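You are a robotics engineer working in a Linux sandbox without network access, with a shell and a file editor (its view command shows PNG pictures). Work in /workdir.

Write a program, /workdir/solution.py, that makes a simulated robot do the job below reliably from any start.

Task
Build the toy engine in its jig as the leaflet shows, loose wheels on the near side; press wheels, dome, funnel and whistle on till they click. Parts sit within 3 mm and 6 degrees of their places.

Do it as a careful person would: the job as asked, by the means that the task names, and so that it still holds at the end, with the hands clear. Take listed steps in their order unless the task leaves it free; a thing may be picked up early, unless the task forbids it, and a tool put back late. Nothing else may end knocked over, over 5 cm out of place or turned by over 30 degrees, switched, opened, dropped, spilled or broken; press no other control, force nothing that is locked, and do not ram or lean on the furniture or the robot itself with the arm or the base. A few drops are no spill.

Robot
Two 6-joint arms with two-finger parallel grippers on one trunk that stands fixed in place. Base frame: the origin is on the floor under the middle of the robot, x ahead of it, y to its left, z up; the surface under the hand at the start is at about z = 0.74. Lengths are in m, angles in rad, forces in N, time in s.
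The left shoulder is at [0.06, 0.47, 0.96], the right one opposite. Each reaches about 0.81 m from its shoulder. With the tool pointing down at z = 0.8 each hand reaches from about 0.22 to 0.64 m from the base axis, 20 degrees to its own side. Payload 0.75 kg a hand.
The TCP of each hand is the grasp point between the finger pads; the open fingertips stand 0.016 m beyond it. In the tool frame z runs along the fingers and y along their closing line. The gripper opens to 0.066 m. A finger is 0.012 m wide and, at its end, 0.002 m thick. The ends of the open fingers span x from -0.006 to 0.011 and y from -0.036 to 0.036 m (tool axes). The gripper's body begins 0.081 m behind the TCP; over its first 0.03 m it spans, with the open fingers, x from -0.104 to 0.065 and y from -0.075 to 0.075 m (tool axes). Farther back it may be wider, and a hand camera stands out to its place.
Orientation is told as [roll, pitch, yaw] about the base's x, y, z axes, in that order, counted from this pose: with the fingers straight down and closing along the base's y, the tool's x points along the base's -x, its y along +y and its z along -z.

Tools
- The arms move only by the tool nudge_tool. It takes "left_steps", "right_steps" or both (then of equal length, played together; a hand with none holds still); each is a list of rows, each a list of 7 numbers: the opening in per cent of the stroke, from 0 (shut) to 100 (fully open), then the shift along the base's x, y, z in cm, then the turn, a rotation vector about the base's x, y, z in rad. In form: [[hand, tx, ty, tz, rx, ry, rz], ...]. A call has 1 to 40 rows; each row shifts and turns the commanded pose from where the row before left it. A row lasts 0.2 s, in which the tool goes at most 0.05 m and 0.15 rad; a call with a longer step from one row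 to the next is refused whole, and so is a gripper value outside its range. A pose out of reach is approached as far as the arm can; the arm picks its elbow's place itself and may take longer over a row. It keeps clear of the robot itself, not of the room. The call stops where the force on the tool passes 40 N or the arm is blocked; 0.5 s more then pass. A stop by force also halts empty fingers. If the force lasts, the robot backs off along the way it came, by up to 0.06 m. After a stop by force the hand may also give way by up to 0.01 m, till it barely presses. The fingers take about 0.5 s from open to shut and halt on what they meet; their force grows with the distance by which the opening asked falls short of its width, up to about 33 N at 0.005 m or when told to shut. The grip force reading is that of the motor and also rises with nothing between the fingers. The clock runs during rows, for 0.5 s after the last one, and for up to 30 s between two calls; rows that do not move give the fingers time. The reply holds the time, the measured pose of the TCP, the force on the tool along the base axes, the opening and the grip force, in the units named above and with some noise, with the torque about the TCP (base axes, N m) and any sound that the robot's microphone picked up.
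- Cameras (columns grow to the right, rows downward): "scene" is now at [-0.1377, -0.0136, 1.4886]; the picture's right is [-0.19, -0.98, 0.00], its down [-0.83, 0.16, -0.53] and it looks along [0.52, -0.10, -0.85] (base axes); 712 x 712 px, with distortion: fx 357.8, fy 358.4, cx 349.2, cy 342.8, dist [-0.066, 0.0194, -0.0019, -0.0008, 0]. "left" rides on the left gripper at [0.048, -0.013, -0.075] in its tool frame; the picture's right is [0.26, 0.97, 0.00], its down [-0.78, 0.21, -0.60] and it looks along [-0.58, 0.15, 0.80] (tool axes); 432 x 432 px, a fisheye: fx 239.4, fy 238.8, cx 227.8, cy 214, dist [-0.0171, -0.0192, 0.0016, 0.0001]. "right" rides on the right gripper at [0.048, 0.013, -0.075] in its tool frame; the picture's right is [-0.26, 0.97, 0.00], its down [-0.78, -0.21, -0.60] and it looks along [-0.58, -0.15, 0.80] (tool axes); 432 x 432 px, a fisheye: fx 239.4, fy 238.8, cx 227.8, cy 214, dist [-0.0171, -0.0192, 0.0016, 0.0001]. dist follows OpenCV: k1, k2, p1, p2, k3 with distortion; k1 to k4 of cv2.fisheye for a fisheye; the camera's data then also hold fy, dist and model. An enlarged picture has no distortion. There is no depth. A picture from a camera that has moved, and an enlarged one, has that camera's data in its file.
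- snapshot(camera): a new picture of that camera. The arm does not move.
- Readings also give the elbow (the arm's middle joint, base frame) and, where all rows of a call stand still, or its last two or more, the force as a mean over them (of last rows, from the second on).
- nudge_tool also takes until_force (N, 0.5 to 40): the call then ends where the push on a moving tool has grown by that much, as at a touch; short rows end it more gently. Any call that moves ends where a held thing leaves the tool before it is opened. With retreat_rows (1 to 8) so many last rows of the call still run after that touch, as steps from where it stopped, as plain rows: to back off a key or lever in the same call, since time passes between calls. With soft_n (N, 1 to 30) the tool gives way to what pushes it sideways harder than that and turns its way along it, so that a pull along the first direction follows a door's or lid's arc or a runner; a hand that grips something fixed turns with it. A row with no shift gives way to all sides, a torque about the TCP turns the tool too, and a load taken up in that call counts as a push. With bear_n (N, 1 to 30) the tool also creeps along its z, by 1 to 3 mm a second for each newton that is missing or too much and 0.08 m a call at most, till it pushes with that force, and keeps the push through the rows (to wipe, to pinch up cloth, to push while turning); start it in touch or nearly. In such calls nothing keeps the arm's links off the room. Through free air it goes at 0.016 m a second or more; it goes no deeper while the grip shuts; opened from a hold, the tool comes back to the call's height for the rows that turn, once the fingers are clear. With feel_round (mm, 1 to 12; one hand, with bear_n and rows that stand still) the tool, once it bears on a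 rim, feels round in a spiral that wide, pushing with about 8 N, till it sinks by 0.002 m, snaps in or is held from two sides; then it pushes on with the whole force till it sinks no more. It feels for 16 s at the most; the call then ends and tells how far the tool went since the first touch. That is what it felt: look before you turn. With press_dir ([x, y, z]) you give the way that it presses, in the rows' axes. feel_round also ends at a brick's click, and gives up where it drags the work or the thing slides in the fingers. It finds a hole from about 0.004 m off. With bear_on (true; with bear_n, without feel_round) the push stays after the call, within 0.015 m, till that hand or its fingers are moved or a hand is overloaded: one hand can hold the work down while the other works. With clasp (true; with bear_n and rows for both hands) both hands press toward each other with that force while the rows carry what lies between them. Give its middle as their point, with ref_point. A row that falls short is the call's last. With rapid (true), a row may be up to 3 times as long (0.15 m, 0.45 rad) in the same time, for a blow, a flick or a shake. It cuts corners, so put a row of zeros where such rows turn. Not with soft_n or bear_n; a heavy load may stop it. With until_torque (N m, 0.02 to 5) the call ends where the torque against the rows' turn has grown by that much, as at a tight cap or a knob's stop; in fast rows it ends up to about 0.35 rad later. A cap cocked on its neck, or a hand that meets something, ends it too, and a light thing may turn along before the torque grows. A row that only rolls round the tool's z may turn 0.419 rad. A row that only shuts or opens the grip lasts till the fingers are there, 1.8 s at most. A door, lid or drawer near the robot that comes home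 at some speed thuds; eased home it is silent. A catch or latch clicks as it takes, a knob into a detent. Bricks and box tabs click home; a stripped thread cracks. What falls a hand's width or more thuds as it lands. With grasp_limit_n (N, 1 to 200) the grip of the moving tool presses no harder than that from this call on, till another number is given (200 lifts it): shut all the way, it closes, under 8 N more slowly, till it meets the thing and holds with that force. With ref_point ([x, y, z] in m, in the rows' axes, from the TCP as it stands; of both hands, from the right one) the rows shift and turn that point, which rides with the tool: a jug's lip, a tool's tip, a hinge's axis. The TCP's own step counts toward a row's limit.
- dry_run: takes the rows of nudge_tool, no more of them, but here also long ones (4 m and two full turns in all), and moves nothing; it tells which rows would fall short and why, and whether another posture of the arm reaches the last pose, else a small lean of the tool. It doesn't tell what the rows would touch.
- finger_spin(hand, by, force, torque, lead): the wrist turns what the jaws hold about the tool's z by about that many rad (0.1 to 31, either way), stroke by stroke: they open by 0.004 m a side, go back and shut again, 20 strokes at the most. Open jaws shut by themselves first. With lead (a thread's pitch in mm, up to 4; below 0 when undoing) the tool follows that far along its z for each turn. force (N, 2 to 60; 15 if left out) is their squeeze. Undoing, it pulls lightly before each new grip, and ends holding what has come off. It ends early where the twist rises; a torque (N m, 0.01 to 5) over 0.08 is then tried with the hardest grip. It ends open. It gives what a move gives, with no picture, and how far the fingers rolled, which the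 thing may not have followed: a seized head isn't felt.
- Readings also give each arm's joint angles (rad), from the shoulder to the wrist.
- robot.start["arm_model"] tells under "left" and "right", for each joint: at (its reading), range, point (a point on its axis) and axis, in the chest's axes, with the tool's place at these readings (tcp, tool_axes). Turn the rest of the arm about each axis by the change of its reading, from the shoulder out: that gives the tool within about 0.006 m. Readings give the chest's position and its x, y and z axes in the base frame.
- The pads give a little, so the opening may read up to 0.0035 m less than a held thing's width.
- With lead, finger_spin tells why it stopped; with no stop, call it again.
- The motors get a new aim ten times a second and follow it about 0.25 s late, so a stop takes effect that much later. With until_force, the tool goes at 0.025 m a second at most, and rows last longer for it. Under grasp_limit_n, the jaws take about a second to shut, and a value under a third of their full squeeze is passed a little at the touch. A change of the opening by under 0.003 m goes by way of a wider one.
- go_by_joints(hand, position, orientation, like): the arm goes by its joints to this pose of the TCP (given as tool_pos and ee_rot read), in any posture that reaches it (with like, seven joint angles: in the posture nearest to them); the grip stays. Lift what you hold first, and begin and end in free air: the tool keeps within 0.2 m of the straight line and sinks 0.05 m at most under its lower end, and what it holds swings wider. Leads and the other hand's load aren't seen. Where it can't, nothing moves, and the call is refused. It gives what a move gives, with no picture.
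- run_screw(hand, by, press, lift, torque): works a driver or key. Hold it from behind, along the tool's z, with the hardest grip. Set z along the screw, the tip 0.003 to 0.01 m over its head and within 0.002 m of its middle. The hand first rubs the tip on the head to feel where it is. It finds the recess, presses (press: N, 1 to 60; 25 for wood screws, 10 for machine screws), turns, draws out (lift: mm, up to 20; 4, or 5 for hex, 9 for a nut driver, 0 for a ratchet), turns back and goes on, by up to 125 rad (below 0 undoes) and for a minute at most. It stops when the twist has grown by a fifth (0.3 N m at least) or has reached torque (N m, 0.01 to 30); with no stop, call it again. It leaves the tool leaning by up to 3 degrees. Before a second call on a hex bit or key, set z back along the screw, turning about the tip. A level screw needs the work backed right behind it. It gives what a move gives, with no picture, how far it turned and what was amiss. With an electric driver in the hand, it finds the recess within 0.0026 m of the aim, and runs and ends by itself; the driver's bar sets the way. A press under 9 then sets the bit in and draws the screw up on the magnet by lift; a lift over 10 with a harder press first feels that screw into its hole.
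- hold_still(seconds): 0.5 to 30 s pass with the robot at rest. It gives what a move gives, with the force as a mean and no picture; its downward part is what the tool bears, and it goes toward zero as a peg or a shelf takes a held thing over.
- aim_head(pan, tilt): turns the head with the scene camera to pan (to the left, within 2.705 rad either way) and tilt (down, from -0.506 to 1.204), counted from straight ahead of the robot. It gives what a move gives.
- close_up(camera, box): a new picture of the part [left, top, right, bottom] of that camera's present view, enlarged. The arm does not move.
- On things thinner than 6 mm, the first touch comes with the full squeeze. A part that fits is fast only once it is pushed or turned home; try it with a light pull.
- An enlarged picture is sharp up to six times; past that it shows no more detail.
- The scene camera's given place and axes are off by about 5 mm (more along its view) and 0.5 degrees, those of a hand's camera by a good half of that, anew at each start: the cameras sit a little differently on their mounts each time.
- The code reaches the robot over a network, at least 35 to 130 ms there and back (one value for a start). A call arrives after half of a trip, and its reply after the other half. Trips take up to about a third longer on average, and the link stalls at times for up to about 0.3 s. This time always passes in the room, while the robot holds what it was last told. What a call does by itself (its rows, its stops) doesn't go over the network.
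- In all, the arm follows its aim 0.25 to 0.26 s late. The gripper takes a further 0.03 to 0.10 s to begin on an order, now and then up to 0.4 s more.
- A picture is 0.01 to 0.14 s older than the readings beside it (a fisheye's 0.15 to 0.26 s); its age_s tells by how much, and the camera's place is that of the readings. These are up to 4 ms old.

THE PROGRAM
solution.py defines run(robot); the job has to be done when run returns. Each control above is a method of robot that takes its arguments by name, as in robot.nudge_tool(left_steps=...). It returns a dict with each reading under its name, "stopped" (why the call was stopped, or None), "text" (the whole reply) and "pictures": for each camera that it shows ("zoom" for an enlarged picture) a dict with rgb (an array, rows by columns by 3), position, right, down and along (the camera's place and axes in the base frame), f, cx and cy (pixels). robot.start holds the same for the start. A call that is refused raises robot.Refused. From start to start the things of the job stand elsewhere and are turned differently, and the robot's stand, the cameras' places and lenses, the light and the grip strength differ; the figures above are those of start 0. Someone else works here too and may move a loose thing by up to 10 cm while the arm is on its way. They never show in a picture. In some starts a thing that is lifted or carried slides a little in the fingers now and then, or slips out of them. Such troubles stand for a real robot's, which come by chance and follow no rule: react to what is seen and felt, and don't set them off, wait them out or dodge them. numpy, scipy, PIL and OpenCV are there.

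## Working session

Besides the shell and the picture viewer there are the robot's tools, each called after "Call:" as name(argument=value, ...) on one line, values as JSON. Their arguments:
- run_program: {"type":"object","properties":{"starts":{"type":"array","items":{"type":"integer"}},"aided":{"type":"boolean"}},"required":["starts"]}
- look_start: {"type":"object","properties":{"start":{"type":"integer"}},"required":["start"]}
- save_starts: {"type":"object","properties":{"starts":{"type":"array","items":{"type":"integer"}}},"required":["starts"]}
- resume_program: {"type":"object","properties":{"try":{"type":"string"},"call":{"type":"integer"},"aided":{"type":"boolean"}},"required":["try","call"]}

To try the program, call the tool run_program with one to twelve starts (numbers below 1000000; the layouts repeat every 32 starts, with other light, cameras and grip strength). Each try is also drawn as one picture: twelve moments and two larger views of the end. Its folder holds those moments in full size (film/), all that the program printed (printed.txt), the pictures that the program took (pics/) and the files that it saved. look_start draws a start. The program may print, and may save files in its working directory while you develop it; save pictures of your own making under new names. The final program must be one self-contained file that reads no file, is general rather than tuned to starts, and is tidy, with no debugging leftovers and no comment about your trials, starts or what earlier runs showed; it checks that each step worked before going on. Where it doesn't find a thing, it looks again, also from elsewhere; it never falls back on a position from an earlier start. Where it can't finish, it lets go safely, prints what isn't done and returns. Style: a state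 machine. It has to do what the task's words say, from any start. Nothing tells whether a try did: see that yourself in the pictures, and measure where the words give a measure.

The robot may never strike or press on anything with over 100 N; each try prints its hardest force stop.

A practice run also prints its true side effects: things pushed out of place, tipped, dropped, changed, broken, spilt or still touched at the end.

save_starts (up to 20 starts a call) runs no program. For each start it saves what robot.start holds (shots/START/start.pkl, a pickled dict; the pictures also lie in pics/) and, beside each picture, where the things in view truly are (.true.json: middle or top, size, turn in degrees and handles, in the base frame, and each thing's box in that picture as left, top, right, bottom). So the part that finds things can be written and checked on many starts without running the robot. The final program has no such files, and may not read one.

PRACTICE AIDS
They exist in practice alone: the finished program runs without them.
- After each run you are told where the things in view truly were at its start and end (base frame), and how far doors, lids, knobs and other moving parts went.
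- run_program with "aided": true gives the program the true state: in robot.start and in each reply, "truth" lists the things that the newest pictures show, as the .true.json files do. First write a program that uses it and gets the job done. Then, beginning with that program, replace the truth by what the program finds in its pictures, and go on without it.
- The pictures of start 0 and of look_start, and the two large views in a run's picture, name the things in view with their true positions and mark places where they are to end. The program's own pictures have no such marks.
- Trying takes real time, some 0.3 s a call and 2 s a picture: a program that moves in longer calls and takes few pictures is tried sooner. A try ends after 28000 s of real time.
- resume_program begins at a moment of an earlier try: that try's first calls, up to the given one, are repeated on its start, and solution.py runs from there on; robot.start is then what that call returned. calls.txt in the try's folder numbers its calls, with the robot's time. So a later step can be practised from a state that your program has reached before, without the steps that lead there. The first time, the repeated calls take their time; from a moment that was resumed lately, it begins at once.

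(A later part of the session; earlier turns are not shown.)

```bash
cd /workdir && cat src/f_world.py src/e_arm.py
```

```text
# ----------------------------------------------------------------------------- the table

class Thing:
    """One part, where it is believed to be.

    On the engine it has the step that put it there, and it is home once it has clicked or is known to be right down."""

    def __init__(self, kind, place, step=None):
        self.kind, self.pose, self.step, self.home, self.relays, self.presses = kind, place, step, False, 0, 0

    @property
    def bodies(self):
        return self.kind.bodies(self.pose)

    @property
    def middle(self):
        return apply(self.pose, self.kind.middle)

    @property
    def upright(self):
        return (abs(self.pose[2, 2]) if self.kind.flips else self.pose[2, 2]) > 0.95


class World:
    """The jig, the leaflet and the parts that have been found."""

    def __init__(self):
        self.jig, self.leaflet, self.things = None, None, []

    def fixtures(self):
        leaflet = [] if self.leaflet is None else [Body(LEAFLET, self.leaflet, "white")]
        return [Body(STAND, np.eye(4), "black")] + leaflet

    def engine(self, without=None):
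        return [Body(JIG, self.jig, "wood")] + [body for thing in self.things if thing.step and thing is not without
                                                for body in thing.bodies]

    def engine_before(self, step):
        """The engine as it will stand when a step's turn has come."""
        return [Body(JIG, self.jig, "wood")] + [body for done in STEPS[:STEPS.index(step)] for body in done.kind.bodies(self.jig @ done.place)]

    def part_of(self, step):
        return next((thing for thing in self.things if thing.step is step), None)

    def in_line(self, kind, step):
        """The part of a kind that is on the engine in line with a step's place."""
        return first(thing for thing in self.things if thing.kind is kind and thing.step and thing.step.y == step.y)

    @property
    def next_step(self):
        return next(filter(self.lacks, STEPS), None)

    def lacks(self, step):
        return self.part_of(step) is None

    def loose_things(self):
        return [thing for thing in self.things if not thing.step]

    def unsecured(self):
        """The parts on the engine that are not home yet, axles last."""
        return sorted((thing for thing in self.things if thing.step and not thing.home), key=lambda thing: (thing.kind is AXLE, abs(thing.step.y)))

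    def loose(self, without=None):
        return [body for thing in self.loose_things() if thing is not without for body in thing.bodies]

    def bodies(self, without=None):
        return self.fixtures() + self.engine(without) + self.loose(without)

    def missing(self):
        """The kinds of the parts that have not been found, one entry a part."""
        return list((Counter(step.kind for step in STEPS) - Counter(thing.kind for thing in self.things)).elements())

    def mat_points(self):
        return self.jig[:3, 3] + np.mgrid[-0.2:0.2:0.008, -0.55:0.55:0.008, 0:1].reshape(3, -1).T


class Ground:
    """Views from one eye, laid flat on a stretch of the table, in which parts are found by their colours."""

    STEP = 1.5 * MM

    def __init__(self, views, low, high, known):
        self.views, self.eye, self.low = views, views[0].eye, np.asarray(low, float)
        rows, columns = np.mgrid[low[0]:high[0]:self.STEP, low[1]:high[1]:self.STEP]
        grid = np.stack([rows, columns, np.full(rows.shape, TABLE)], -1)
        self.open = np.zeros(rows.shape, np.uint8)
        self.chances = {colour: np.zeros(rows.shape, np.float32) for colour in COLOURS[1:]}
        for view in views:
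            pixels = view.project(grid)
            fresh = view.shows(pixels, 2) & (self.open == 0)
            self.open[fresh] = 1
            for colour, chance in self.chances.items():
                chance[fresh] = sample(view.chance(colour), pixels[fresh])
        self.guesses = {}
        self.cover(known)

    def cells(self, points):
        """The column and row on which the eye sees each point."""
        drop = np.maximum(self.eye[2] - points[:, 2:], 0.01)
        return ((self.eye + (points - self.eye) * (self.eye[2] - TABLE) / drop)[:, :2] - self.low)[:, ::-1] / self.STEP

    def paint(self, canvas, body, value, origin=(0, 0)):
        for corners in body.shape.corners:
            outline = cv2.convexHull(((self.cells(apply(body.pose, corners)) - origin) * 8).round().astype(np.int32))
            cv2.fillConvexPoly(canvas, outline, value, shift=3)

    def cover(self, bodies):
        """Leaves out what these bodies hide."""
        hidden = np.zeros_like(self.open)
        for body in bodies:
            self.paint(hidden, body, 1)
        self.open &= 1 - cv2.dilate(hidden, np.ones((3, 3), np.uint8))

    def hidden(self, thing):
        """Whether most of a part would not show."""
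        mask = np.zeros_like(self.open)
        for body in thing.bodies:
            self.paint(mask, body, 1)
        return (mask & self.open).sum() <= 0.5 * mask.sum()

    def patches(self, colour):
        mask = cv2.morphologyEx((self.chances[colour] > 0.5) * self.open, cv2.MORPH_OPEN, np.ones((3, 3), np.uint8))
        return [tuple(stats) for stats in cv2.connectedComponentsWithStats(mask)[2][1:] if 35 < stats[4] < 30000]

    def fit(self, kind, place, patch):
        """Slides the part's silhouette over a patch. Gives the area explained, its share of the whole, and the pose."""
        cells = self.cells(apply(place, kind.corners))
        origin = np.floor(cells.min(0)) - 4
        labels = np.zeros((np.ceil(cells.max(0)) + 5 - origin).astype(int)[::-1], np.uint8)
        for label, body in enumerate(kind.bodies(place), 1):
            self.paint(labels, body, label, origin)
        around = cv2.dilate(labels, np.ones((7, 7), np.uint8)).astype(bool) & (labels == 0)
        margin = np.maximum(np.array(labels.shape[::-1]) - patch[2:4], 0) + 5
        corner, size = np.array(patch[:2]) - margin, np.array(patch[2:4]) + 2 * margin

        def window(image):
            return cv2.warpAffine(image, np.c_[np.eye(2), -corner], tuple(map(int, size)), flags=cv2.INTER_NEAREST)

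        def slide(image, template):
            return cv2.matchTemplate(image, template.astype(np.float32), cv2.TM_CCORR)

        seen = window(self.open).astype(np.float32)
        gain = -slide(seen * window(self.chances[kind.colour]), around)
        for label, (_, colour) in enumerate(kind.pieces, 1):
            gain += slide(seen * (1.7 * window(self.chances[colour]) - 0.7), labels == label)
        _, best, _, at = cv2.minMaxLoc(gain)
        share = best / max(slide(seen, labels > 0)[at[::-1]], 0.5 * np.count_nonzero(labels))
        nearer = 1 - kind.height / 2 / (self.eye[2] - TABLE)
        return best, share, shifted(place, np.r_[(corner + at - origin)[::-1] * self.STEP * nearer, 0])

    def guess(self, kind, patch, fallen):
        if (kind, patch, fallen) not in self.guesses:
            centre = np.r_[self.low + (np.array(patch[:2]) + np.array(patch[2:4]) / 2)[::-1] * self.STEP, TABLE]
            centre[:2] += (self.eye - centre)[:2] * kind.height / 2 / (self.eye[2] - TABLE)
            count = 6 if kind is CAB else 30 if kind is PLATE else 12
            turns = [(0, [0] if kind.round else np.arange(count) * 2 * np.pi / kind.turns / count)]
            turns += [(rest, np.arange(24) * np.pi / 12) for rest in range(1, len(kind.rests) if fallen else 0)]
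            fits = [self.fit(kind, pose(centre, rot(Z * yaw)) @ kind.rests[rest], patch) for rest, yaws in turns for yaw in yaws]
            self.guesses[kind, patch, fallen] = self.fit(kind, max(fits, key=lambda fit: fit[0])[2], patch)
        return self.guesses[kind, patch, fallen]

    def match(self, thing, hiders):
        views = [view for view in self.views if view.shows(view.project(thing.middle), -20)]
        return Match(views or self.views, thing.bodies, hiders, thing.middle, spread_of((3 * MM, 3 * MM, 0), (0, 0, 0.1)))

    def confirms(self, thing, hiders):
        """Whether a part still lies where it was."""
        match = self.match(thing, hiders)
        return match.score > 0.62 and np.abs(match.amounts).max() < 2.5

    def find(self, kinds, hiders, fallen=False):
        """The parts of these kinds that show, best explained first, each confirmed by its edges."""
        kinds, found, refused = list(kinds), [], set()
        while True:
            guesses = [(*self.guess(kind, patch, fallen), kind, patch) for kind in dict.fromkeys(kinds)
                       for patch in self.patches(kind.colour) if (kind, patch) not in refused]
            guesses = [guess for guess in guesses if guess[1] > 0.3]
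            if not guesses:
                return found
            _, _, place, kind, patch = max(guesses, key=lambda guess: guess[0] * guess[1])
            thing = Thing(kind, place)
            match = self.match(thing, hiders + [body for other in found for body in other.bodies])
            if match.score < 0.62:
                refused.add((kind, patch))
                continue
            thing.pose = match.motion @ place
            found.append(thing)
            kinds.remove(kind)
            self.cover(thing.bodies)


# ----------------------------------------------------------------------------- arms

SHOULDERS = {"left": np.array([0.06, 0.47, 0.96]), "right": np.array([0.06, -0.47, 0.96])}
UPPER_ARM, CRANK, FOREARM, HAND_LENGTH = 0.30586, 0.1961, 0.2999, 0.1998
JOINT_RANGE = np.array([(-1.75, 1.75), (-1.7, 1.21), (0.2, 3.0), (-2.2, 2.2), (0.13, 2.17), (-3.0, 3.0)]).T
JOINT_SIGNS = {"left": np.array([-1, 1, 1, -1, 1, -1]), "right": np.ones(6)}
COMPLIANCE = np.array([2.9, 2.9, 2.1, 4.0, 4.0, 4.0]) * 1e-3
REVERSAL_DOUBTS = np.array([3.0, 0.7, 1.5, 5.0, 5.0, 5.0]) * 1e-3
DOWN = np.diag([-1.0, 1.0, -1.0])
CAMERA_MOUNTS = {hand: pose((0.0481, -side * 0.0127, -0.0745), rot(Z * -side * 0.2588) @ rot(Y * -0.6395) @ rot(Z * np.pi / 2))
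                 for hand, side in zip(HANDS, (1, -1))}


def about_y(angle):
    c, s = np.cos(angle), np.sin(angle)
    return np.array([[c, 0, s], [0, 1, 0], [-s, 0, c]])


def about_z(angle):
    c, s = np.cos(angle), np.sin(angle)
    return np.array([[c, -s, 0], [s, c, 0], [0, 0, 1]])


def links(hand, q):
    """The tool's pose, and a point on each joint's axis with its direction."""
    waist = about_z(q[0])
    forearm = waist @ about_y(q[1] + q[2])
    rolled = forearm @ about_z(q[3])
    tool = rolled @ about_y(q[4]) @ about_z(q[5])
    shoulder = SHOULDERS[hand]
    elbow = shoulder + waist @ about_y(q[1] + CRANK)[:, 2] * UPPER_ARM
    wrist = elbow + forearm[:, 2] * FOREARM
    return (pose(wrist + tool[:, 2] * HAND_LENGTH, tool), np.array([shoulder, shoulder, elbow, elbow, wrist, wrist]),
            np.array([Z, waist[:, 1], waist[:, 1], forearm[:, 2], rolled[:, 1], tool[:, 2]]))


def forward(hand, q):
    return links(hand, q)[0]


def inverse(hand, tools):
    """The joint angles for tool poses, with the elbow up and the wrist unflipped; NaN out of reach."""
    x, y, z = np.moveaxis(tools[..., :3, 3] - tools[..., :3, 2] * HAND_LENGTH - SHOULDERS[hand], -1, 0)
    cosine = (x * x + y * y + z * z - UPPER_ARM ** 2 - FOREARM ** 2) / (2 * UPPER_ARM * FOREARM)
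    waist, bend = np.arctan2(y, x), np.arccos(np.where(np.abs(cosine) < 1, cosine, np.nan))
    lean = np.arctan2(np.hypot(x, y), z) - np.arctan2(FOREARM * np.sin(bend), UPPER_ARM + FOREARM * cosine)
    c, s, cp, sp = np.cos(waist), np.sin(waist), np.cos(lean + bend), np.sin(lean + bend)
    forearm = np.array([[c * cp, s * cp, -sp], [-s, c, 0 * c], [c * sp, s * sp, cp]])
    m = np.einsum("ij...,...jk->ik...", forearm, tools[..., :3, :3])
    return np.stack([waist, lean - CRANK, bend + CRANK, np.arctan2(m[1, 2], m[0, 2]),
                     np.arccos(m[2, 2].clip(-1, 1)), np.arctan2(m[2, 1], -m[2, 0])], -1)


def jacobian(hand, q, point=(0, 0, 0)):
    """How a point of the tool shifts and turns with each joint."""
    tool, points, axes = links(hand, q)
    return np.c_[np.cross(axes, apply(tool, point) - points), axes].T


def sag_and_friction(hand, q):
    """How far each joint hangs past its aim, and how far it trails its aim when it turns."""
    tool, points, axes = links(hand, q)
    centres = np.array([(points[1] + points[2]) / 2, (points[2] + points[4]) / 2, points[4] + 0.08 * tool[:3, 2]])
    weights = np.array([[0, 0, 0], [7.8, 5.9, 8.8], [0, 5.9, 8.8], [0, 0, 8.8], [0, 0, 8.8], [0, 0, 0]])
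    torques = np.einsum("jm,jmk,jk->j", weights, np.cross(centres - points[:, None], -Z), axes)
    return (torques * COMPLIANCE,
            np.array([2.3, 1.2, 4.5, 2.8, 2.5, 3.5]) * 1e-3 + np.abs(torques) * (0, 1.6e-3, 0, 0, 0, 0))


class Calibration:
    """How the hands and their cameras truly lie, as learnt from pictures of the jig and the fingers.

    The world is the frame in which the jig stands where the head camera put it. The unknowns are
    the robot's place in it and, for each arm, its foot, its joints' offsets and its camera's mount."""

    DOUBTS = np.r_[0.01, 0.01, 0.001, 0.001, 0.001, 0.01,
                   np.tile(np.r_[[0.001] * 6, 0.014, 0.012, 0.014, 0.04, 0.03, 0.03, 0.002, 0.002, 0.0035, [0.004] * 3], 2)]
    NOISE = np.diag([0.25 * MM] * 3 + [0.0012] * 3) ** 2

    def __init__(self, pivot):
        self.pivot, self.sightings, self.mounts = pivot, [], []
        self.errors, self.covariance = np.zeros(len(self.DOUBTS)), np.diag(self.DOUBTS ** 2)

    @staticmethod
    def columns(hand, group):
        first = 6 + 18 * HANDS.index(hand) + 6 * ("foot", "joints", "mount").index(group)
        return slice(first, first + 6)

    def base(self, hand):
        return motion(self.errors[:6] + self.errors[self.columns(hand, "foot")], self.pivot)

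    def mount(self, hand):
        return stepped(CAMERA_MOUNTS[hand], self.errors[self.columns(hand, "mount")])

    def tool(self, hand, q):
        return self.base(hand) @ forward(hand, q + self.errors[self.columns(hand, "joints")])

    def joints(self, hand, tools):
        return inverse(hand, inv(self.base(hand)) @ tools) - self.errors[self.columns(hand, "joints")]

    def camera(self, hand, q):
        """The camera's pose, and how it shifts and turns with each unknown."""
        tool, points, axes = links(hand, q + self.errors[self.columns(hand, "joints")])
        camera, turn = tool @ self.mount(hand), tool[:3, :3]
        slopes = np.zeros((6, len(self.errors)))
        slopes[:, :6] = np.eye(6)
        slopes[:3, 3:6] = np.cross(np.eye(3), camera[:3, 3] - self.pivot).T
        slopes[:, self.columns(hand, "foot")] = slopes[:, :6]
        slopes[:, self.columns(hand, "joints")] = np.c_[np.cross(axes, camera[:3, 3] - points), axes].T
        slopes[:, self.columns(hand, "mount")] = np.kron(np.eye(2), turn)
        return self.base(hand) @ camera, slopes

    def camera_doubt(self, hand, q):
        slopes = self.camera(hand, q)[1]
        return slopes @ self.covariance @ slopes.T + self.NOISE

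    def add_sighting(self, hand, q, camera, covariance):
        self.sightings.append((hand, q, camera, np.linalg.inv(covariance + self.NOISE)))
        self.solve()

    def add_mount(self, hand, mount, covariance):
        self.mounts.append((hand, mount, np.linalg.inv(covariance + self.NOISE * 2)))
        self.solve()

    def solve(self):
        """Least squares over all that was seen; what disagrees with the rest counts for less."""
        for attempt in range(3):
            rows = []
            for hand, q, seen, trust in self.sightings:
                camera, slopes = self.camera(hand, q)
                rows.append((slopes, difference(seen, camera), trust))
            for hand, seen, trust in self.mounts:
                rows.append((np.eye(len(self.errors))[self.columns(hand, "mount")], difference(seen, self.mount(hand)), trust))
            information = np.diag(self.DOUBTS ** -2.0)
            pull = -information @ self.errors
            for slopes, miss, trust in rows:
                extra = slopes @ self.covariance @ slopes.T
                weight = 1 / (1 + miss @ np.linalg.solve(np.linalg.inv(trust) + extra, miss) / 30)
                information = information + weight * slopes.T @ trust @ slopes
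                pull = pull + weight * slopes.T @ trust @ miss
            self.errors = self.errors + np.linalg.solve(information, pull)
        self.covariance = np.linalg.inv(information)


class Trouble(Exception):
    """A step did not work."""


class Link:
    """The robot, with its latest readings and the sounds heard since they were last asked for."""

    def __init__(self, robot):
        self.robot, self.readings, self.sounds = robot, dict(robot.start), []

    def call(self, control, **arguments):
        try:
            reply = getattr(self.robot, control)(**arguments)
        except self.robot.Refused as refusal:
            raise Trouble(f"{control} was refused: {refusal}") from refusal
        self.readings.update(reply)
        self.sounds += [line for line in reply["text"].splitlines() if line.startswith("heard")]
        return reply

    def clicked(self):
        sounds, self.sounds = self.sounds, []
        return any(word in sound for sound in sounds for word in ("snap", "click"))


def tolerance(x, y, z, turn):
    """Tolerances from millimetres along the axes and an angle about each."""
    return np.array([x * MM, y * MM, z * MM, turn, turn, turn])


class Arm:
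    """Moves one hand along true poses in the world, making up for its joints' sag and friction.

    goal is where the joints are being steered to, and aim is what the motors are told for that."""

    def __init__(self, link, hand, calibration):
        self.link, self.hand, self.calibration = link, hand, calibration
        self.opening, self.sides = FULL_GAP, np.zeros(6)
        self.read()
        self.anchor()

    def read(self):
        """Takes the joints' angles from their own coarse readings and from the finer pose of the tool."""
        readings = self.link.readings
        angles = np.array(readings[self.hand + "_joint angles"])[[0, 1, 3, 4, 5, 6]] * JOINT_SIGNS[self.hand]
        roll, pitch, yaw = readings[self.hand + "_ee_rot"]
        tool = pose(readings[self.hand + "_tool_pos"], about_z(yaw) @ about_y(pitch) @ rot(X * roll) @ DOWN)
        weights = np.repeat([6.0, 0.5], 3)
        rows = np.r_[jacobian(self.hand, angles) * weights[:, None], np.eye(6)]
        miss = np.r_[difference(tool, forward(self.hand, angles)) * weights, np.zeros(6)]
        self.q = angles + np.linalg.lstsq(rows, miss, rcond=None)[0]
        self.gap = readings[self.hand + "_finger_gap"]

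    def anchor(self):
        """Infers the motors' aim from where the joints have come to rest in free air."""
        sag, friction = sag_and_friction(self.hand, self.q)
        self.goal, self.aim = self.q, self.q - sag + self.sides * friction

    @property
    def tool(self):
        return self.calibration.tool(self.hand, self.q)

    def reach(self, tools):
        """The joint angles for tool poses; NaN where they are out of range."""
        q = self.calibration.joints(self.hand, tools)
        return np.where(((q > JOINT_RANGE[0]) & (q < JOINT_RANGE[1])).all(-1, keepdims=True), q, np.nan)

    def follow(self, path, **options):
        """Goes through the joint angles of a path, a row each."""
        if not np.isfinite(path).all():
            raise Trouble(f"a pose is out of the {self.hand} arm's reach")
        rows = []
        for q in path:
            turning = ((q - self.goal) * self.sides > 0) | (np.abs(q - self.goal) > 0.001)
            self.sides, self.goal = np.where(turning, np.sign(q - self.goal), self.sides), np.where(turning, q, self.goal)
            sag, friction = sag_and_friction(self.hand, self.goal)
            before, self.aim = self.aim, self.goal - sag + self.sides * friction
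            step = difference(forward(self.hand, self.aim), forward(self.hand, before))
            rows.append([100 * float(np.clip(self.opening / FULL_GAP, 0, 1))] + (step * (100, 100, 100, 1, 1, 1)).tolist())
        for first_row in range(0, len(rows), 40):
            reply = self.link.call("nudge_tool", **{self.hand + "_steps": rows[first_row:first_row + 40]}, **options)
            self.read()
            if reply["stopped"]:
                self.sides = np.zeros(6)
                self.anchor()
                raise Trouble(f"the {self.hand} arm was stopped: {reply['stopped']}")

    def swing(self, *goals):
        """Moves through free air, straight through the joints' angles from goal to goal."""
        self.anchor()
        knots = np.array([self.q, *goals])
        path = np.concatenate([np.linspace(a, b, 16, endpoint=False) for a, b in zip(knots, knots[1:])] + [knots[-1:]])
        poses = [forward(self.hand, q) for q in path]
        steps = np.array([difference(b, a) for a, b in zip(poses, poses[1:])])
        rows = np.r_[0, np.cumsum(np.linalg.norm(steps / np.repeat([0.032, 0.11], 3), axis=1))]
        marks = np.r_[0.4, np.arange(1.2, rows[-1] - 1.0, 1.0), rows[-1] - np.array([1.0, 0.4, 0.1, 0])]
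        marks = np.unique(marks.clip(min(0.1, rows[-1]), rows[-1]))
        self.follow(np.stack([np.interp(marks, rows, column) for column in path.T], 1))

    def glide(self, target, stride=0.015):
        """Takes the tool straight to a pose through free air, easing in at the end."""
        self.anchor()
        step = difference(target, self.tool)
        count = int(np.ceil(max(norm(step[:3]) / stride, norm(step[3:]) / 0.08, 1e-6)))
        shares = np.arange(1, count + 1) / count if count < 3 else np.r_[np.arange(1, count), count - 0.3, count] / count
        self.follow(self.calibration.joints(self.hand, np.array([stepped(self.tool, step * share) for share in shares])), soft_n=30)

    def shift(self, vector, stride=0.015):
        self.glide(shifted(self.tool, vector), stride)

    def miss(self, target, point):
        """How far a point of the tool has to shift, and the tool to turn, to get to the target."""
        return difference(target @ pose(point), self.tool @ pose(point))

    def steer(self, miss, point, tolerances, onward=np.zeros(3)):
        """Takes away a miss while going onward. A joint that has to turn back for the miss is used the least."""
        slopes = jacobian(self.hand, self.q, point)
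        stride, scaled, doubts = np.linalg.solve(slopes, np.r_[onward, 0, 0, 0]), slopes / tolerances[:, None], np.full(6, 0.008)
        for _ in range(2):
            step = stride + np.linalg.solve(scaled.T @ scaled + np.diag(doubts ** -2.0), scaled.T @ (miss / tolerances))
            doubts = np.where((step * self.sides < 0) & (np.abs(stride) < 0.002), REVERSAL_DOUBTS, 0.008)
        self.follow(np.linspace(self.goal, self.goal + step, 2 + int(norm(onward) / 0.005))[1:], soft_n=30)

    def settle(self, target, tolerances, point=np.zeros(3), tries=6):
        """Corrects the tool's pose till each part of its miss is within the tolerances."""
        for _ in range(tries):
            miss = self.miss(target, point)
            excess = np.abs(miss / tolerances).max()
            if excess < 1:
                return
            self.steer(miss, point, tolerances * 0.5 / max(1, excess / 2))

    def advance(self, target, point, way, end, stride, patience):
        """Goes along a way till the target is no farther than end. Tells whether nothing held the tool up.

        It gives up once the tool has fallen behind by patience, which presses with about a newton a millimetre."""
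        behind, miss = 0.0, self.miss(target, point)
        while (left := miss[:3] @ way) > end + 0.4 * MM:
            onward = min(stride, max(left - end, 1 * MM))
            self.steer(0.7 * (miss - np.r_[way * left, 0, 0, 0]), point, tolerance(0.3, 0.3, 0.3, 0.004), way * onward)
            miss, lag = self.miss(target, point), self.miss(self.calibration.tool(self.hand, self.goal), point)[:3]
            lost = onward - (left - miss[:3] @ way)
            behind = behind + lost if lost > 0.3 * onward else 0.0
            if behind > (patience if lag @ way > 0.7 * patience else 3 * patience) or norm(np.cross(lag, way)) > 7 * MM:
                return False
        return True

    def bear(self, force, point):
        """Loads the joints so that a point of the tool presses with a force on what it rests against."""
        goal = self.q + COMPLIANCE * (jacobian(self.hand, self.q, point)[:3].T @ force)
        self.follow(np.linspace(self.goal, goal, 4)[1:], soft_n=30)

    def relax(self):
        self.bear(np.zeros(3), np.zeros(3))

    def set_gap(self, opening, grip=200):
        self.opening = opening
        self.follow([self.goal] * 4, grasp_limit_n=grip)
```

```bash
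cd /workdir && cat src/g_plan.py
```

```text
# ----------------------------------------------------------------------------- planning

PARKING = {hand: pose((0.25, side * 0.55, 1.12), DOWN) for hand, side in zip(HANDS, (1, -1))}
LEANS = (0, 12, 24, 30, 36, 45, 54, 63, 78, 90, 102, 117, 126, 135, 145, 160, 180)
BACK = pose(-Z * 0.03)
LIFT = 0.04
FOREARM_CLUSTER = Cluster([Body(Shape().box((-35, 35), (-35, 35), (-300, 0)), np.eye(4))])


def hand_bodies(tool, gap):
    return finger_bodies(tool, gap) + [Body(PALM, tool)]


@functools.cache
def hand_cluster(gap_in_mm):
    return Cluster(hand_bodies(np.eye(4), gap_in_mm * MM))


@functools.cache
def finger_cluster(side):
    return Cluster([Body(FINGERS[side], np.eye(4))])


@functools.cache
def part_cluster(kind):
    return Cluster(kind.bodies(np.eye(4)))


HAND_CORNERS = hand_cluster(50).corners[ConvexHull(hand_cluster(50).corners).vertices]


class Grasp:
    """Where the hand is in a part's frame, how wide it is on its way there, and how wide once it lets go."""

    def __init__(self, tool, width, opening, lean=0.0, cost=0.0):
        self.tool, self.width, self.opening, self.lean, self.cost = tool, width, opening, lean, cost
        self.release = min(opening, max(width + 4 * MM, opening - 7 * MM))

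    @property
    def sliding(self):
        """The same grasp where the table bears the part's weight."""
        return Grasp(self.tool, self.width, self.opening, self.lean)

    def slid(self, tool):
        return Grasp(tool, self.width, self.opening, self.lean, self.cost)


def grasp_at(kind, grip, lean, skew=0.0, roll=0.0):
    """A grip taken with the hand leaning about the closing line; None unless just the pads touch the part."""
    part, across = part_cluster(kind), np.cross(grip.closing, Z)
    askew = rot(Z * skew) @ rot(across * roll)
    closing, along = askew @ grip.closing, askew @ rot(grip.closing * lean) @ -Z
    turn = np.c_[np.cross(closing, along), closing, along]
    point = grip.point(lean) + Z * (len(grip.band) - 1) * grip.width / 2 * abs(np.tan(roll))
    tool = pose(point - turn @ (PAD_MIDDLE, 0, FINGERTIP - grip.depth), turn)

    def clear(gap, back):
        return part.clearance(hand_cluster(round(gap / MM)), tool @ pose(-Z * back), 0.01) > 1.4 * MM

    def touches(side):
        return part.clearance(finger_cluster(side), shifted(tool, Z * 2 * MM) @ pose(Y * side * (grip.width / 2 - 3 * MM)), 0.01) < 0

    openings = np.minimum(grip.width + np.array([11, 18, 25]) * MM, FULL_GAP)
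    opening = next((gap for gap in openings if all(clear(gap - 2 * MM, back) for back in (0, 0.008, 0.018, 0.03))), None)
    if opening and (all(map(touches, FINGERS)) if skew or roll else clear(grip.width + 4 * MM, 0)):
        return Grasp(tool, grip.width, opening, lean, grip.cost + 3 * np.hypot(skew, roll))


@functools.cache
def grasps_of(kind):
    leans = {side * lean for lean in LEANS for side in (1, -1) if lean < (110 if kind.flips else 180)} | {0 if kind.flips else 180}
    rolls = (0, 18 * DEG, -18 * DEG) if kind in (BOILER, SMOKEBOX) else (0,)
    return list(filter(None, (grasp_at(kind, grip, lean * DEG, 0, roll) for grip in kind.grips for lean in sorted(leans) for roll in rolls
                              if not roll or grip.closing is Y)))


@functools.cache
def askew_grasps_of(kind):
    """Grasps that are not square to the part's faces: good enough to fetch it from the edge of the reach."""
    skews, rolls = ((0, 9, -9), (0, 5.5, -5.5)) if kind is PLATE else ((0, 14, -14, 26, -26), (0, 10, -10, 24, -24))
    angles = itertools.product((24, -24, 36, -36, 45, -45, 54, -54), skews[:1 if kind.round else None], rolls)
    return list(filter(None, (grasp_at(kind, grip, *np.radians(turns)) for turns in angles for grip in kind.grips
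                              if 0 < np.hypot(*turns[1:]) < 30)))


def strain(q):
    """A cost for postures near the joints' limits or with a stretched elbow; infinite out of reach."""
    room = np.minimum(q - JOINT_RANGE[0], JOINT_RANGE[1] - q) - (0.12, 0.025, 0.27, 0.12, 0.1, 0.12)
    cost = (np.maximum(0, 1 - room / (0.3, 0.12, 0.5, 0.8, 0.35, 0.6)) ** 2) @ (1, 1, 4, 1, 1.5, 1)
    return np.where((room > 0).all(-1), cost + 0.05 * np.abs(q[..., 5]), np.inf)


def lean_costs(tools):
    """A cost for a leaning hand; infinite where it lies nearly flat or touches the table."""
    lean = np.arccos(np.clip(-tools[..., 2, 2], -1, 1))
    height = (tools[..., 2, :3] @ HAND_CORNERS.T).min(-1) + tools[..., 2, 3] - TABLE
    return np.where((lean < 72 * DEG) & (height > 1.1 * MM), (lean / 0.8) ** 2, np.inf)


def posture_costs(arm, tools, lift):
    """What poses of the hand cost on a bare table, if it also has to get to where the lift takes it."""
    costs = lean_costs(tools)
    possible = np.isfinite(costs)
    costs[possible] += np.maximum(strain(arm.reach(tools[possible])), 0.5 * strain(arm.reach(pose(lift) @ tools[possible])))
    return costs


class Choice:
    """A pose of a part at which an arm can hold it with a grasp."""

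    def __init__(self, cost, arm, grasp, place):
        self.cost, self.arm, self.grasp, self.place = cost, arm, grasp, place
        self.tool = place @ grasp.tool


class Options:
    """The ways to hold a part at one of some poses, by pairs of an arm and a grasp.

    Each pair has a cheap lower bound on its cost; its clearance is only worked out when asked for."""

    def __init__(self, planner, pairs, places, lift, fitting):
        self.planner, self.pairs, self.places, self.lift, self.fitting = planner, pairs, places, lift, fitting
        self.costs = np.array([[grasp.cost / 2] * len(places) for _, grasp in pairs])
        for arm in planner.arms:
            if own := [k for k, pair in enumerate(pairs) if pair[0] is arm]:
                self.costs[own] += posture_costs(arm, places @ np.array([[pairs[k][1].tool] for k in own]), lift)
        self.bounds, self.choices = self.costs.min(1), {}

    def sweep(self, choice):
        """The hand's gap and its poses at the part, on its way back, and on its way in from the side."""
        tools = [choice.tool, choice.tool @ BACK] + ([] if self.lift[2] else [shifted(choice.tool, self.lift)])
        return choice.grasp.release if self.fitting else choice.grasp.opening, tools

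    def best(self, k):
        if k not in self.choices:
            (arm, grasp), best = self.pairs[k], Choice(np.inf, *self.pairs[k], self.places[0])
            for i in np.argsort(self.costs[k]):
                if self.costs[k, i] >= best.cost:
                    break
                choice = Choice(self.costs[k, i], arm, grasp, self.places[i])
                choice.cost += self.planner.crowding(arm, *self.sweep(choice))
                best = min(best, choice, key=lambda option: option.cost)
            self.choices[k] = best
        return self.choices[k]

    def ranked(self, count, extra=0.0):
        """The best few choices, each with its cost plus the extra one of its pair."""
        found, extra = [], np.broadcast_to(extra, self.bounds.shape)
        for k in np.argsort(self.bounds + extra):
            if self.bounds[k] + extra[k] >= (found[count - 1][0] if len(found) >= count else np.inf):
                break
            if np.isfinite(self.best(k).cost):
                found = sorted(found + [(self.best(k).cost + extra[k], k)])
        return [self.best(k) for _, k in found[:count]]

    def least(self):
        return min([choice.cost for choice in self.ranked(1)], default=np.inf)

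    def takes(self, kind, rest):
        """The best few choices with which the part could be set down in a rest."""
        tools = pose(Z * TABLE) @ rest @ kind.symmetries @ np.array([[grasp.tool] for _, grasp in self.pairs])
        return self.ranked(10, lean_costs(tools).min(1))


class Plan:
    """A part is to be picked and then fitted for a step, or slid against a part that is to be raked out, or else set down."""

    def __init__(self, cost, thing, pick, put, step=None, raked=None):
        self.cost, self.thing, self.pick, self.put, self.step, self.raked = cost, thing, pick, put, step, raked


def cheapest(options):
    return min((option for option in options if option and np.isfinite(option.cost)), key=lambda option: option.cost, default=None)


class Planner:
    """Chooses grasps, places and ways among some bodies that stand on the table."""

    def __init__(self, world, arms, bodies):
        self.world, self.arms, self.obstacles = world, arms, Cluster(bodies)

    def clearance(self, arm, cluster, q, limit):
        """How far the hand and the forearm keep from things, and how high the hand's lowest point is."""
        tool = arm.calibration.tool(arm.hand, q)
        forearm = pose(tool[:3, 3] - tool[:3, 2] * HAND_LENGTH, about_z(q[0]) @ about_y(q[1] + q[2]))
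        room = self.obstacles.clearance(cluster, tool, limit)
        if forearm[2, 3] < TABLE + 0.3:
            room = min(room, self.obstacles.clearance(FOREARM_CLUSTER, forearm, limit))
        return room, (cluster.corners @ tool[2, :3]).min() + tool[2, 3] - TABLE

    def crowding(self, arm, gap, tools):
        """What it costs that things come near the hand in these poses; infinite if they touch."""
        room = 0.01
        for q in arm.reach(np.array(tools)):
            room = self.clearance(arm, hand_cluster(round(gap / MM)), q, room)[0] if np.isfinite(q).all() else 0
            if room < 0.8 * MM:
                return np.inf
        return 3 * (1 - room / 0.01) ** 3

    def picks(self, kind, place, pairs=None):
        return Options(self, pairs or list(itertools.product(self.arms, grasps_of(kind))), place @ kind.symmetries, Z * LIFT, False)

    def fetches(self, thing):
        """The picks for setting a part down elsewhere: square ones, or askew ones if there is no other way."""
        picks = self.picks(thing.kind, thing.pose)
        if picks.least() > 6 and (askew := askew_grasps_of(thing.kind)):
            return self.picks(thing.kind, thing.pose, picks.pairs + list(itertools.product(self.arms, askew)))
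        return picks

    def fits(self, step, pairs=None):
        pairs = pairs or list(itertools.product(self.arms, grasps_of(step.kind)))
        places = pose(Z * step.short) @ self.world.jig @ step.place @ step.kind.symmetries
        options = Options(self, pairs, places, step.entry * (step.catches[0] + 0.012 - step.short), True)
        if step.kind is WHEEL:
            options.bounds += [0 if 20 * DEG < grasp.lean < 40 * DEG else np.inf for _, grasp in pairs]
        return options

    def spots(self, kind, rest):
        """Poses at which a part can be set down clear of everything else, and what their crowding costs."""
        grid = self.world.jig[:3, 3] + np.mgrid[-0.2:0.2:0.02, -0.45:0.46:0.025, 0:1].reshape(3, -1).T
        radius = np.linalg.norm(apply(rest, kind.corners)[:, :2], axis=1).max()
        room = np.min([self.obstacles.distances(grid + Z * height) for height in (0.004, 0.11)], axis=0) - radius
        turns = [pose(rotation=rot(Z * yaw)) @ rest for yaw in np.arange(12) * np.pi / 6]
        turns = turns[:1] if kind.round and abs(rest[2, 2]) > 0.99 else turns
        free = np.flatnonzero((room > (-0.07 if kind is PLATE else 0.018)) & (grid[:, 0] > 0.25))
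        free = free[::len(free) * len(turns) // 2500 + 1]
        return (np.array([pose(grid[k]) @ turn for k in free for turn in turns]).reshape(-1, 4, 4),
                np.repeat(2 * (1 - room[free].clip(0, 0.07) / 0.07) ** 2, len(turns)))

    def relay(self, thing, takes, onward, rest):
        """A plan that sets the part down in a rest with one of the takes, where one of the onward choices gets at it."""
        kind, legs = thing.kind, [takes] + ([onward] if onward else [])
        spots, crowding = self.spots(kind, rest)
        if not takes or not len(spots):
            return None
        places = spots[:, None] @ kind.symmetries
        bounds = [np.array([end.cost + posture_costs(end.arm, places @ end.grasp.tool, Z * LIFT).min(1) for end in leg]) for leg in legs]
        totals, best = crowding + sum(bound.min(0) for bound in bounds), None
        roomy = (k for k in np.argsort(totals) if np.isfinite(totals[k]) and self.room(kind, spots[k]) > 0.014)
        for k in itertools.islice(roomy, 50):
            if best and totals[k] > best.cost - 0.1:
                break
            ways = [cheapest(Plan(leg[i].cost + at.cost, thing, leg[i], at) for i in np.argsort(bound[:, k])[:2]
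                             for at in self.picks(kind, spots[k], [(leg[i].arm, leg[i].grasp)]).ranked(1))
                    for leg, bound in zip(legs, bounds)]
            if all(ways):
                best = cheapest([best, Plan(crowding[k] + sum(way.cost for way in ways), thing, ways[0].pick, ways[0].put)])
        return best

    def direct(self, thing, puts, step=None):
        """The best plan that puts the part in place with the grasp that picks it."""
        picks, best = self.picks(thing.kind, thing.pose), None
        for k in np.argsort(picks.bounds + puts.bounds):
            if picks.bounds[k] + puts.bounds[k] >= (best.cost if best else np.inf):
                break
            if np.isfinite(picks.best(k).cost):
                best = cheapest([best, Plan(picks.best(k).cost + puts.best(k).cost, thing, picks.best(k), puts.best(k), step)])
        return best

    def room(self, kind, place):
        """How far a part at a pose keeps from things; none if its middle is too near the table's edge."""
        x, y, _ = apply(place, kind.middle) - self.world.jig[:3, 3]
        return self.obstacles.clearance(part_cluster(kind), place, 0.02) if abs(x) < 0.21 and abs(y) < 0.5 else -1.0

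    def strokes(self, plate, start, thing, margin):
        """Plans that slide the footplate lengthwise from a pose, so that its end pushes a part to where it can be picked."""
        ahead = apply(inv(start), thing.middle)
        direction, pairs = start[:3, 0] * np.sign(ahead[0]), [(arm, grasp.sliding) for arm in self.arms for grasp in grasps_of(PLATE)]
        gap = ((apply(thing.pose, thing.kind.corners) - start[:3, 3]) @ direction).min() - PLATE.corners[:, 0].max()
        shorter = np.inf
        for push in np.arange(0.04, 0.25, 0.025) if abs(ahead[1]) < 0.024 and -2 * MM < gap < 0.08 else ():
            moved, stroke = shifted(thing.pose, direction * push), direction * (gap + push)
            if min(self.room(PLATE, start), self.room(PLATE, shifted(start, stroke))) < margin or self.room(thing.kind, moved) < 2 * MM:
                return
            ends = Options(self, pairs, shifted(start, stroke) @ PLATE.symmetries, -stroke, False).ranked(1)
            if not ends:
                return
            end, fetch = ends[0], self.picks(thing.kind, moved).least()
            yield Plan(end.cost + 0.7 * fetch + 0.3 * min(shorter, 8) + 40 * abs(ahead[1]), plate,
                       Choice(end.cost, end.arm, end.grasp, shifted(end.place, -stroke)), end, raked=thing)
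            shorter = fetch

    def detour(self, thing, puts):
        """The best plan that sets the part down on the way to its place, upright if one move can do that."""
        kind, picks, onward = thing.kind, self.fetches(thing), puts.ranked(6)
        rests = kind.rests[:1] + [rest for rest in kind.rests[1:] if not thing.upright and abs(rest[2, 2] - thing.pose[2, 2]) > 0.5]
        for targets, rest in itertools.product((onward, []), rests) if onward else ():
            if relay := self.relay(thing, picks.takes(kind, rest), targets, rest):
                relay.cost += 2 + 3 * thing.relays + (0 if targets else 20)
                return relay
        return None

    def pinches(self, step):
        """The best way to pinch a wheelset: one fingertip on top of the far wheel, the other at the near hub."""
        choices = []
        for arm, lean, side in itertools.product(self.arms, np.arange(-35, 36, 5) * DEG, (1, -1)):
            turn = rot(X * lean) @ rot(-Y * 19.5 * DEG) @ rot(Z * side * np.pi / 2) @ DOWN
            tip = np.array([PAD_MIDDLE, np.sign(turn[0, 1]) * FULL_GAP / 2, FINGERTIP])
            tread = self.world.jig @ pose((0.025, step.y, AXLE_HEIGHT * MM), rot(X * lean)) @ pose(Z * 0.022)
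            tool = pose(tread[:3, 3] - self.world.jig[:3, :3] @ turn @ tip, self.world.jig[:3, :3] @ turn)
            cost = posture_costs(arm, tool[None], tread[:3, 2] * 0.03)[0] + (lean / 0.6) ** 2
            if np.isfinite(cost):
                cost += self.crowding(arm, FULL_GAP, [tool, shifted(tool, tread[:3, 2] * 0.025)])
                choices.append(Choice(cost, arm, Grasp(inv(tread) @ tool, FULL_GAP, FULL_GAP), tread))
        return cheapest(choices)

    def pokes(self, thing, hub, radius, stroke):
        """The best pose in which the shut fingers end a stroke against a part, with their tips at a radius above a hub."""
        part, options, best = Cluster(thing.bodies), [], None
        for arm, lean, tilt, quarter in itertools.product(self.arms, np.arange(-36, 37, 12) * DEG, np.arange(0, 37, 12) * DEG, range(4)):
            leaning = self.world.jig[:3, :3] @ rot(X * lean)
            turn = leaning @ rot(-Y * tilt) @ rot(Z * quarter * np.pi / 2) @ DOWN
            tool = pose(hub + leaning[:, 2] * radius - turn @ PADS, turn)
            options.append((posture_costs(arm, tool[None], Z * 0.03)[0], arm, tool))
        for cost, arm, tool in sorted(options, key=lambda option: option[0]):
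            if cost >= (best.cost if best else np.inf):
                break
            backs = (back for back in np.arange(0, 0.012, 0.5 * MM)
                     if part.clearance(hand_cluster(0), shifted(tool, -unit(stroke) * back), 0.01) > 0)
            if (back := next(backs, None)) is not None:
                end = shifted(tool, -unit(stroke) * back)
                cost += (back / 0.005) ** 2 + self.crowding(arm, 0, [end, shifted(end, -stroke), shifted(end, Z * 0.03 - stroke)])
                best = cheapest([best, Choice(cost, arm, Grasp(np.eye(4), 0, 0), end)])
        return best

    def raised(self, arm, cluster, q, level):
        """The posture in which the hand's lowest point is up at a level, drawn in as far as the reach needs."""
        tool = arm.calibration.tool(arm.hand, q)
        lift = Z * max(0, level - self.clearance(arm, cluster, q, 0)[1])
        inward = unit((SHOULDERS[arm.hand] - tool[:3, 3] + tool[:3, 2] * HAND_LENGTH) * (1, 1, 0))
        options = arm.reach(np.array([shifted(tool, lift + inward * pull) for pull in np.arange(0, 0.25, 0.01)]))
        return next((option for option in options if option[2] > min(q[2], 0.55)), q + (0, -2 * lift[2], 0, 0, 0, 0))

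    def route(self, arm, cluster, goal, margin):
        """Postures that lead the hand to the goal over everything in between."""
        ends = [(arm.calibration.tool(arm.hand, q)[:3, 3], self.clearance(arm, cluster, q, margin)[0]) for q in (arm.q, goal)]

        def shortfall(q):
            place = arm.calibration.tool(arm.hand, q)[:3, 3]
            room, height = self.clearance(arm, cluster, q, margin)
            return min([margin] + [room + 0.2 * norm(place - end) for end, room in ends]) - min(room, height + 0.01) - 2 * MM

        routes = []
        for level in (0.085, 0.13, 0.18, 0.23, 0.29):
            knots = [arm.q] + [self.raised(arm, cluster, q, level) for q in (arm.q, goal)] + [goal]
            path = [q for a, b in zip(knots, knots[1:]) for q in np.linspace(a, b, int(norm((b - a) * (5, 5, 4, 2, 2, 1)) / 0.15) + 2)]
            routes.append((max(map(shortfall, path)), knots[1:]))
            if routes[-1][0] <= 0:
                break
        return min(routes, key=lambda route: route[0])[1]


def plan_step(world, arms, step):
    """The next thing to do for a step: fit a part, bring one into reach, or clear away what is in the way."""
    planners = {thing: Planner(world, arms, world.bodies(thing)) for thing in world.loose_things() if thing.kind is step.kind}
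    best = cheapest(planner.direct(thing, planner.fits(step), step) for thing, planner in planners.items())
    for thing, planner in planners.items():
        if not best or best.cost > planner.picks(thing.kind, thing.pose).least() + planner.fits(step).least() + 3:
            best = cheapest([best, planner.detour(thing, planner.fits(step))])
    bare = Planner(world, arms, world.fixtures() + world.engine())
    for thing, planner in planners.items():
        for options in (lambda among: among.fits(step), lambda among: among.fetches(thing))[:1 if best else 2]:
            free = options(bare)
            if options(planner).least() > free.least() + 2.5:
                gap, tools = free.sweep(free.ranked(1)[0])
                if plan := plan_clearing(world, arms, [thing], [body for tool in tools for body in hand_bodies(tool, gap)]):
                    return plan
    return best or first(plan_raking(world, arms, thing) for thing in planners if bare.fetches(thing).least() > 8)


def in_the_way(world, spared, sweep):
    """The loose parts that some bodies would touch."""
    cluster = Cluster(sweep)
    return [thing for thing in world.loose_things() if thing not in spared
            and cluster.clearance(part_cluster(thing.kind), thing.pose, 0.01) < 4 * MM]


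def plan_clearing(world, arms, spared, sweep):
    """A plan that takes a loose part out of the way of some bodies."""
    shadow = [Body(body.shape, shifted(body.pose, -Z * drop)) for body in sweep for drop in (0, 0.04)]
    return first(plan_removal(world, arms, thing, shadow) for thing in in_the_way(world, spared, sweep) if thing.relays < 3)


def plan_removal(world, arms, thing, shunned=()):
    """A plan that sets a part down where it is in nobody's way and can be picked when its turn comes."""
    picks, step = Planner(world, arms, world.bodies(thing)).fetches(thing), last_step(thing.kind)
    onward = Planner(world, arms, world.fixtures() + world.engine_before(step)).fits(step).ranked(6)
    apron = [Body(APRON, world.jig)] if any(map(world.lacks, STEPS[:6])) else []
    later = Planner(world, arms, world.bodies(thing) + world.engine_before(step) + apron + list(shunned))
    return first(later.relay(thing, picks.takes(thing.kind, rest), targets, rest) for rest in thing.kind.rests for targets in (onward, []))


def plan_unloading(world, arms, thing, take):
    """A plan that sets down a held part: so that it stands if that can be done, or else just as it hangs."""
    planner, hanging = Planner(world, arms, world.bodies(thing)), thing.kind.resting(thing.pose)
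    rests = thing.kind.rests + [shifted(hanging, Z * height) for height in (0, 0.008, 0.02)]
    return first(planner.relay(thing, [take], [], rest) for rest in rests)


def plan_raking(world, arms, thing):
    """The next thing to do so that the footplate pushes a part out of where no hand gets at it."""
    plate = first(other for other in world.loose_things() if other.kind is PLATE and other is not thing and other.upright)
    if not plate or thing.relays > 3:
        return None
    bare = Planner(world, arms, world.fixtures() + world.engine())
    stuck = [other for other in world.loose_things() if other is thing or bare.fetches(other).least() > 8]
    crowded = Planner(world, arms, world.fixtures() + world.engine() + [body for other in stuck for body in other.bodies])
    plans = [(plan.cost - 3, True, plan) for plan in bare.strokes(plate, plate.pose, thing, 2 * MM)]
    for side, turn, aside in itertools.product((1, -1), np.arange(-36, 37, 12) * DEG, (0, 0.016, -0.016)):
        line = pose(np.r_[thing.middle[:2], TABLE], rot(Z * (side * np.pi / 2 + turn)))
        starts = (line @ pose((-back, aside, 0)) for back in np.arange(0.14, 0.24, 0.01))
        if (start := next((start for start in starts if crowded.room(PLATE, start) > 0.008), None)) is not None:
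            plans += [(plan.cost, False, plan) for plan in bare.strokes(plate, start, thing, 0.007)]
    ranking = []
    for cost, ready, plan in sorted((row for row in plans if np.isfinite(row[0])), key=lambda row: row[0])[:40]:
        strokes = np.linspace(0, plan.put.place[:3, 3] - plan.pick.place[:3, 3], 5)
        sweep = [body for stroke in strokes for body in hand_bodies(shifted(plan.pick.tool, stroke), FULL_GAP)
                 + PLATE.bodies(shifted(plan.pick.place, stroke)) + thing.kind.bodies(shifted(thing.pose, stroke))]
        blockers = in_the_way(world, stuck + [plate], sweep)
        ranking.append((cost + 1.5 * len(blockers), ready, plan, sweep if blockers else None))
    planner = Planner(world, arms, world.bodies(plate))
    return first(plan_clearing(world, arms, stuck + [plate], sweep) if sweep else plan if ready
                 else first(way(plate, planner.picks(PLATE, plan.pick.place)) for way in (planner.direct, planner.detour))
                 for _, ready, plan, sweep in sorted(ranking, key=lambda row: row[0])[:12])


def plan_ahead(world, arms, step):
    """A plan that fetches a part from where the growing engine would shut it in, while the footplate is still at hand."""
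    now = Planner(world, arms, world.fixtures() + world.engine())
    for thing in world.loose_things():
        if thing.kind is not step.kind and thing.relays < 3:
            later = Planner(world, arms, world.fixtures() + world.engine_before(last_step(thing.kind))).picks(thing.kind, thing.pose).least()
            if later > 2 and later > min(now.picks(thing.kind, thing.pose).least() + 2, 8):
                plan = plan_removal(world, arms, thing) if later > 8 or not thing.relays else None
                if plan := plan or later > 8 and step.kind is PLATE and plan_raking(world, arms, thing):
                    return plan
    return None
```

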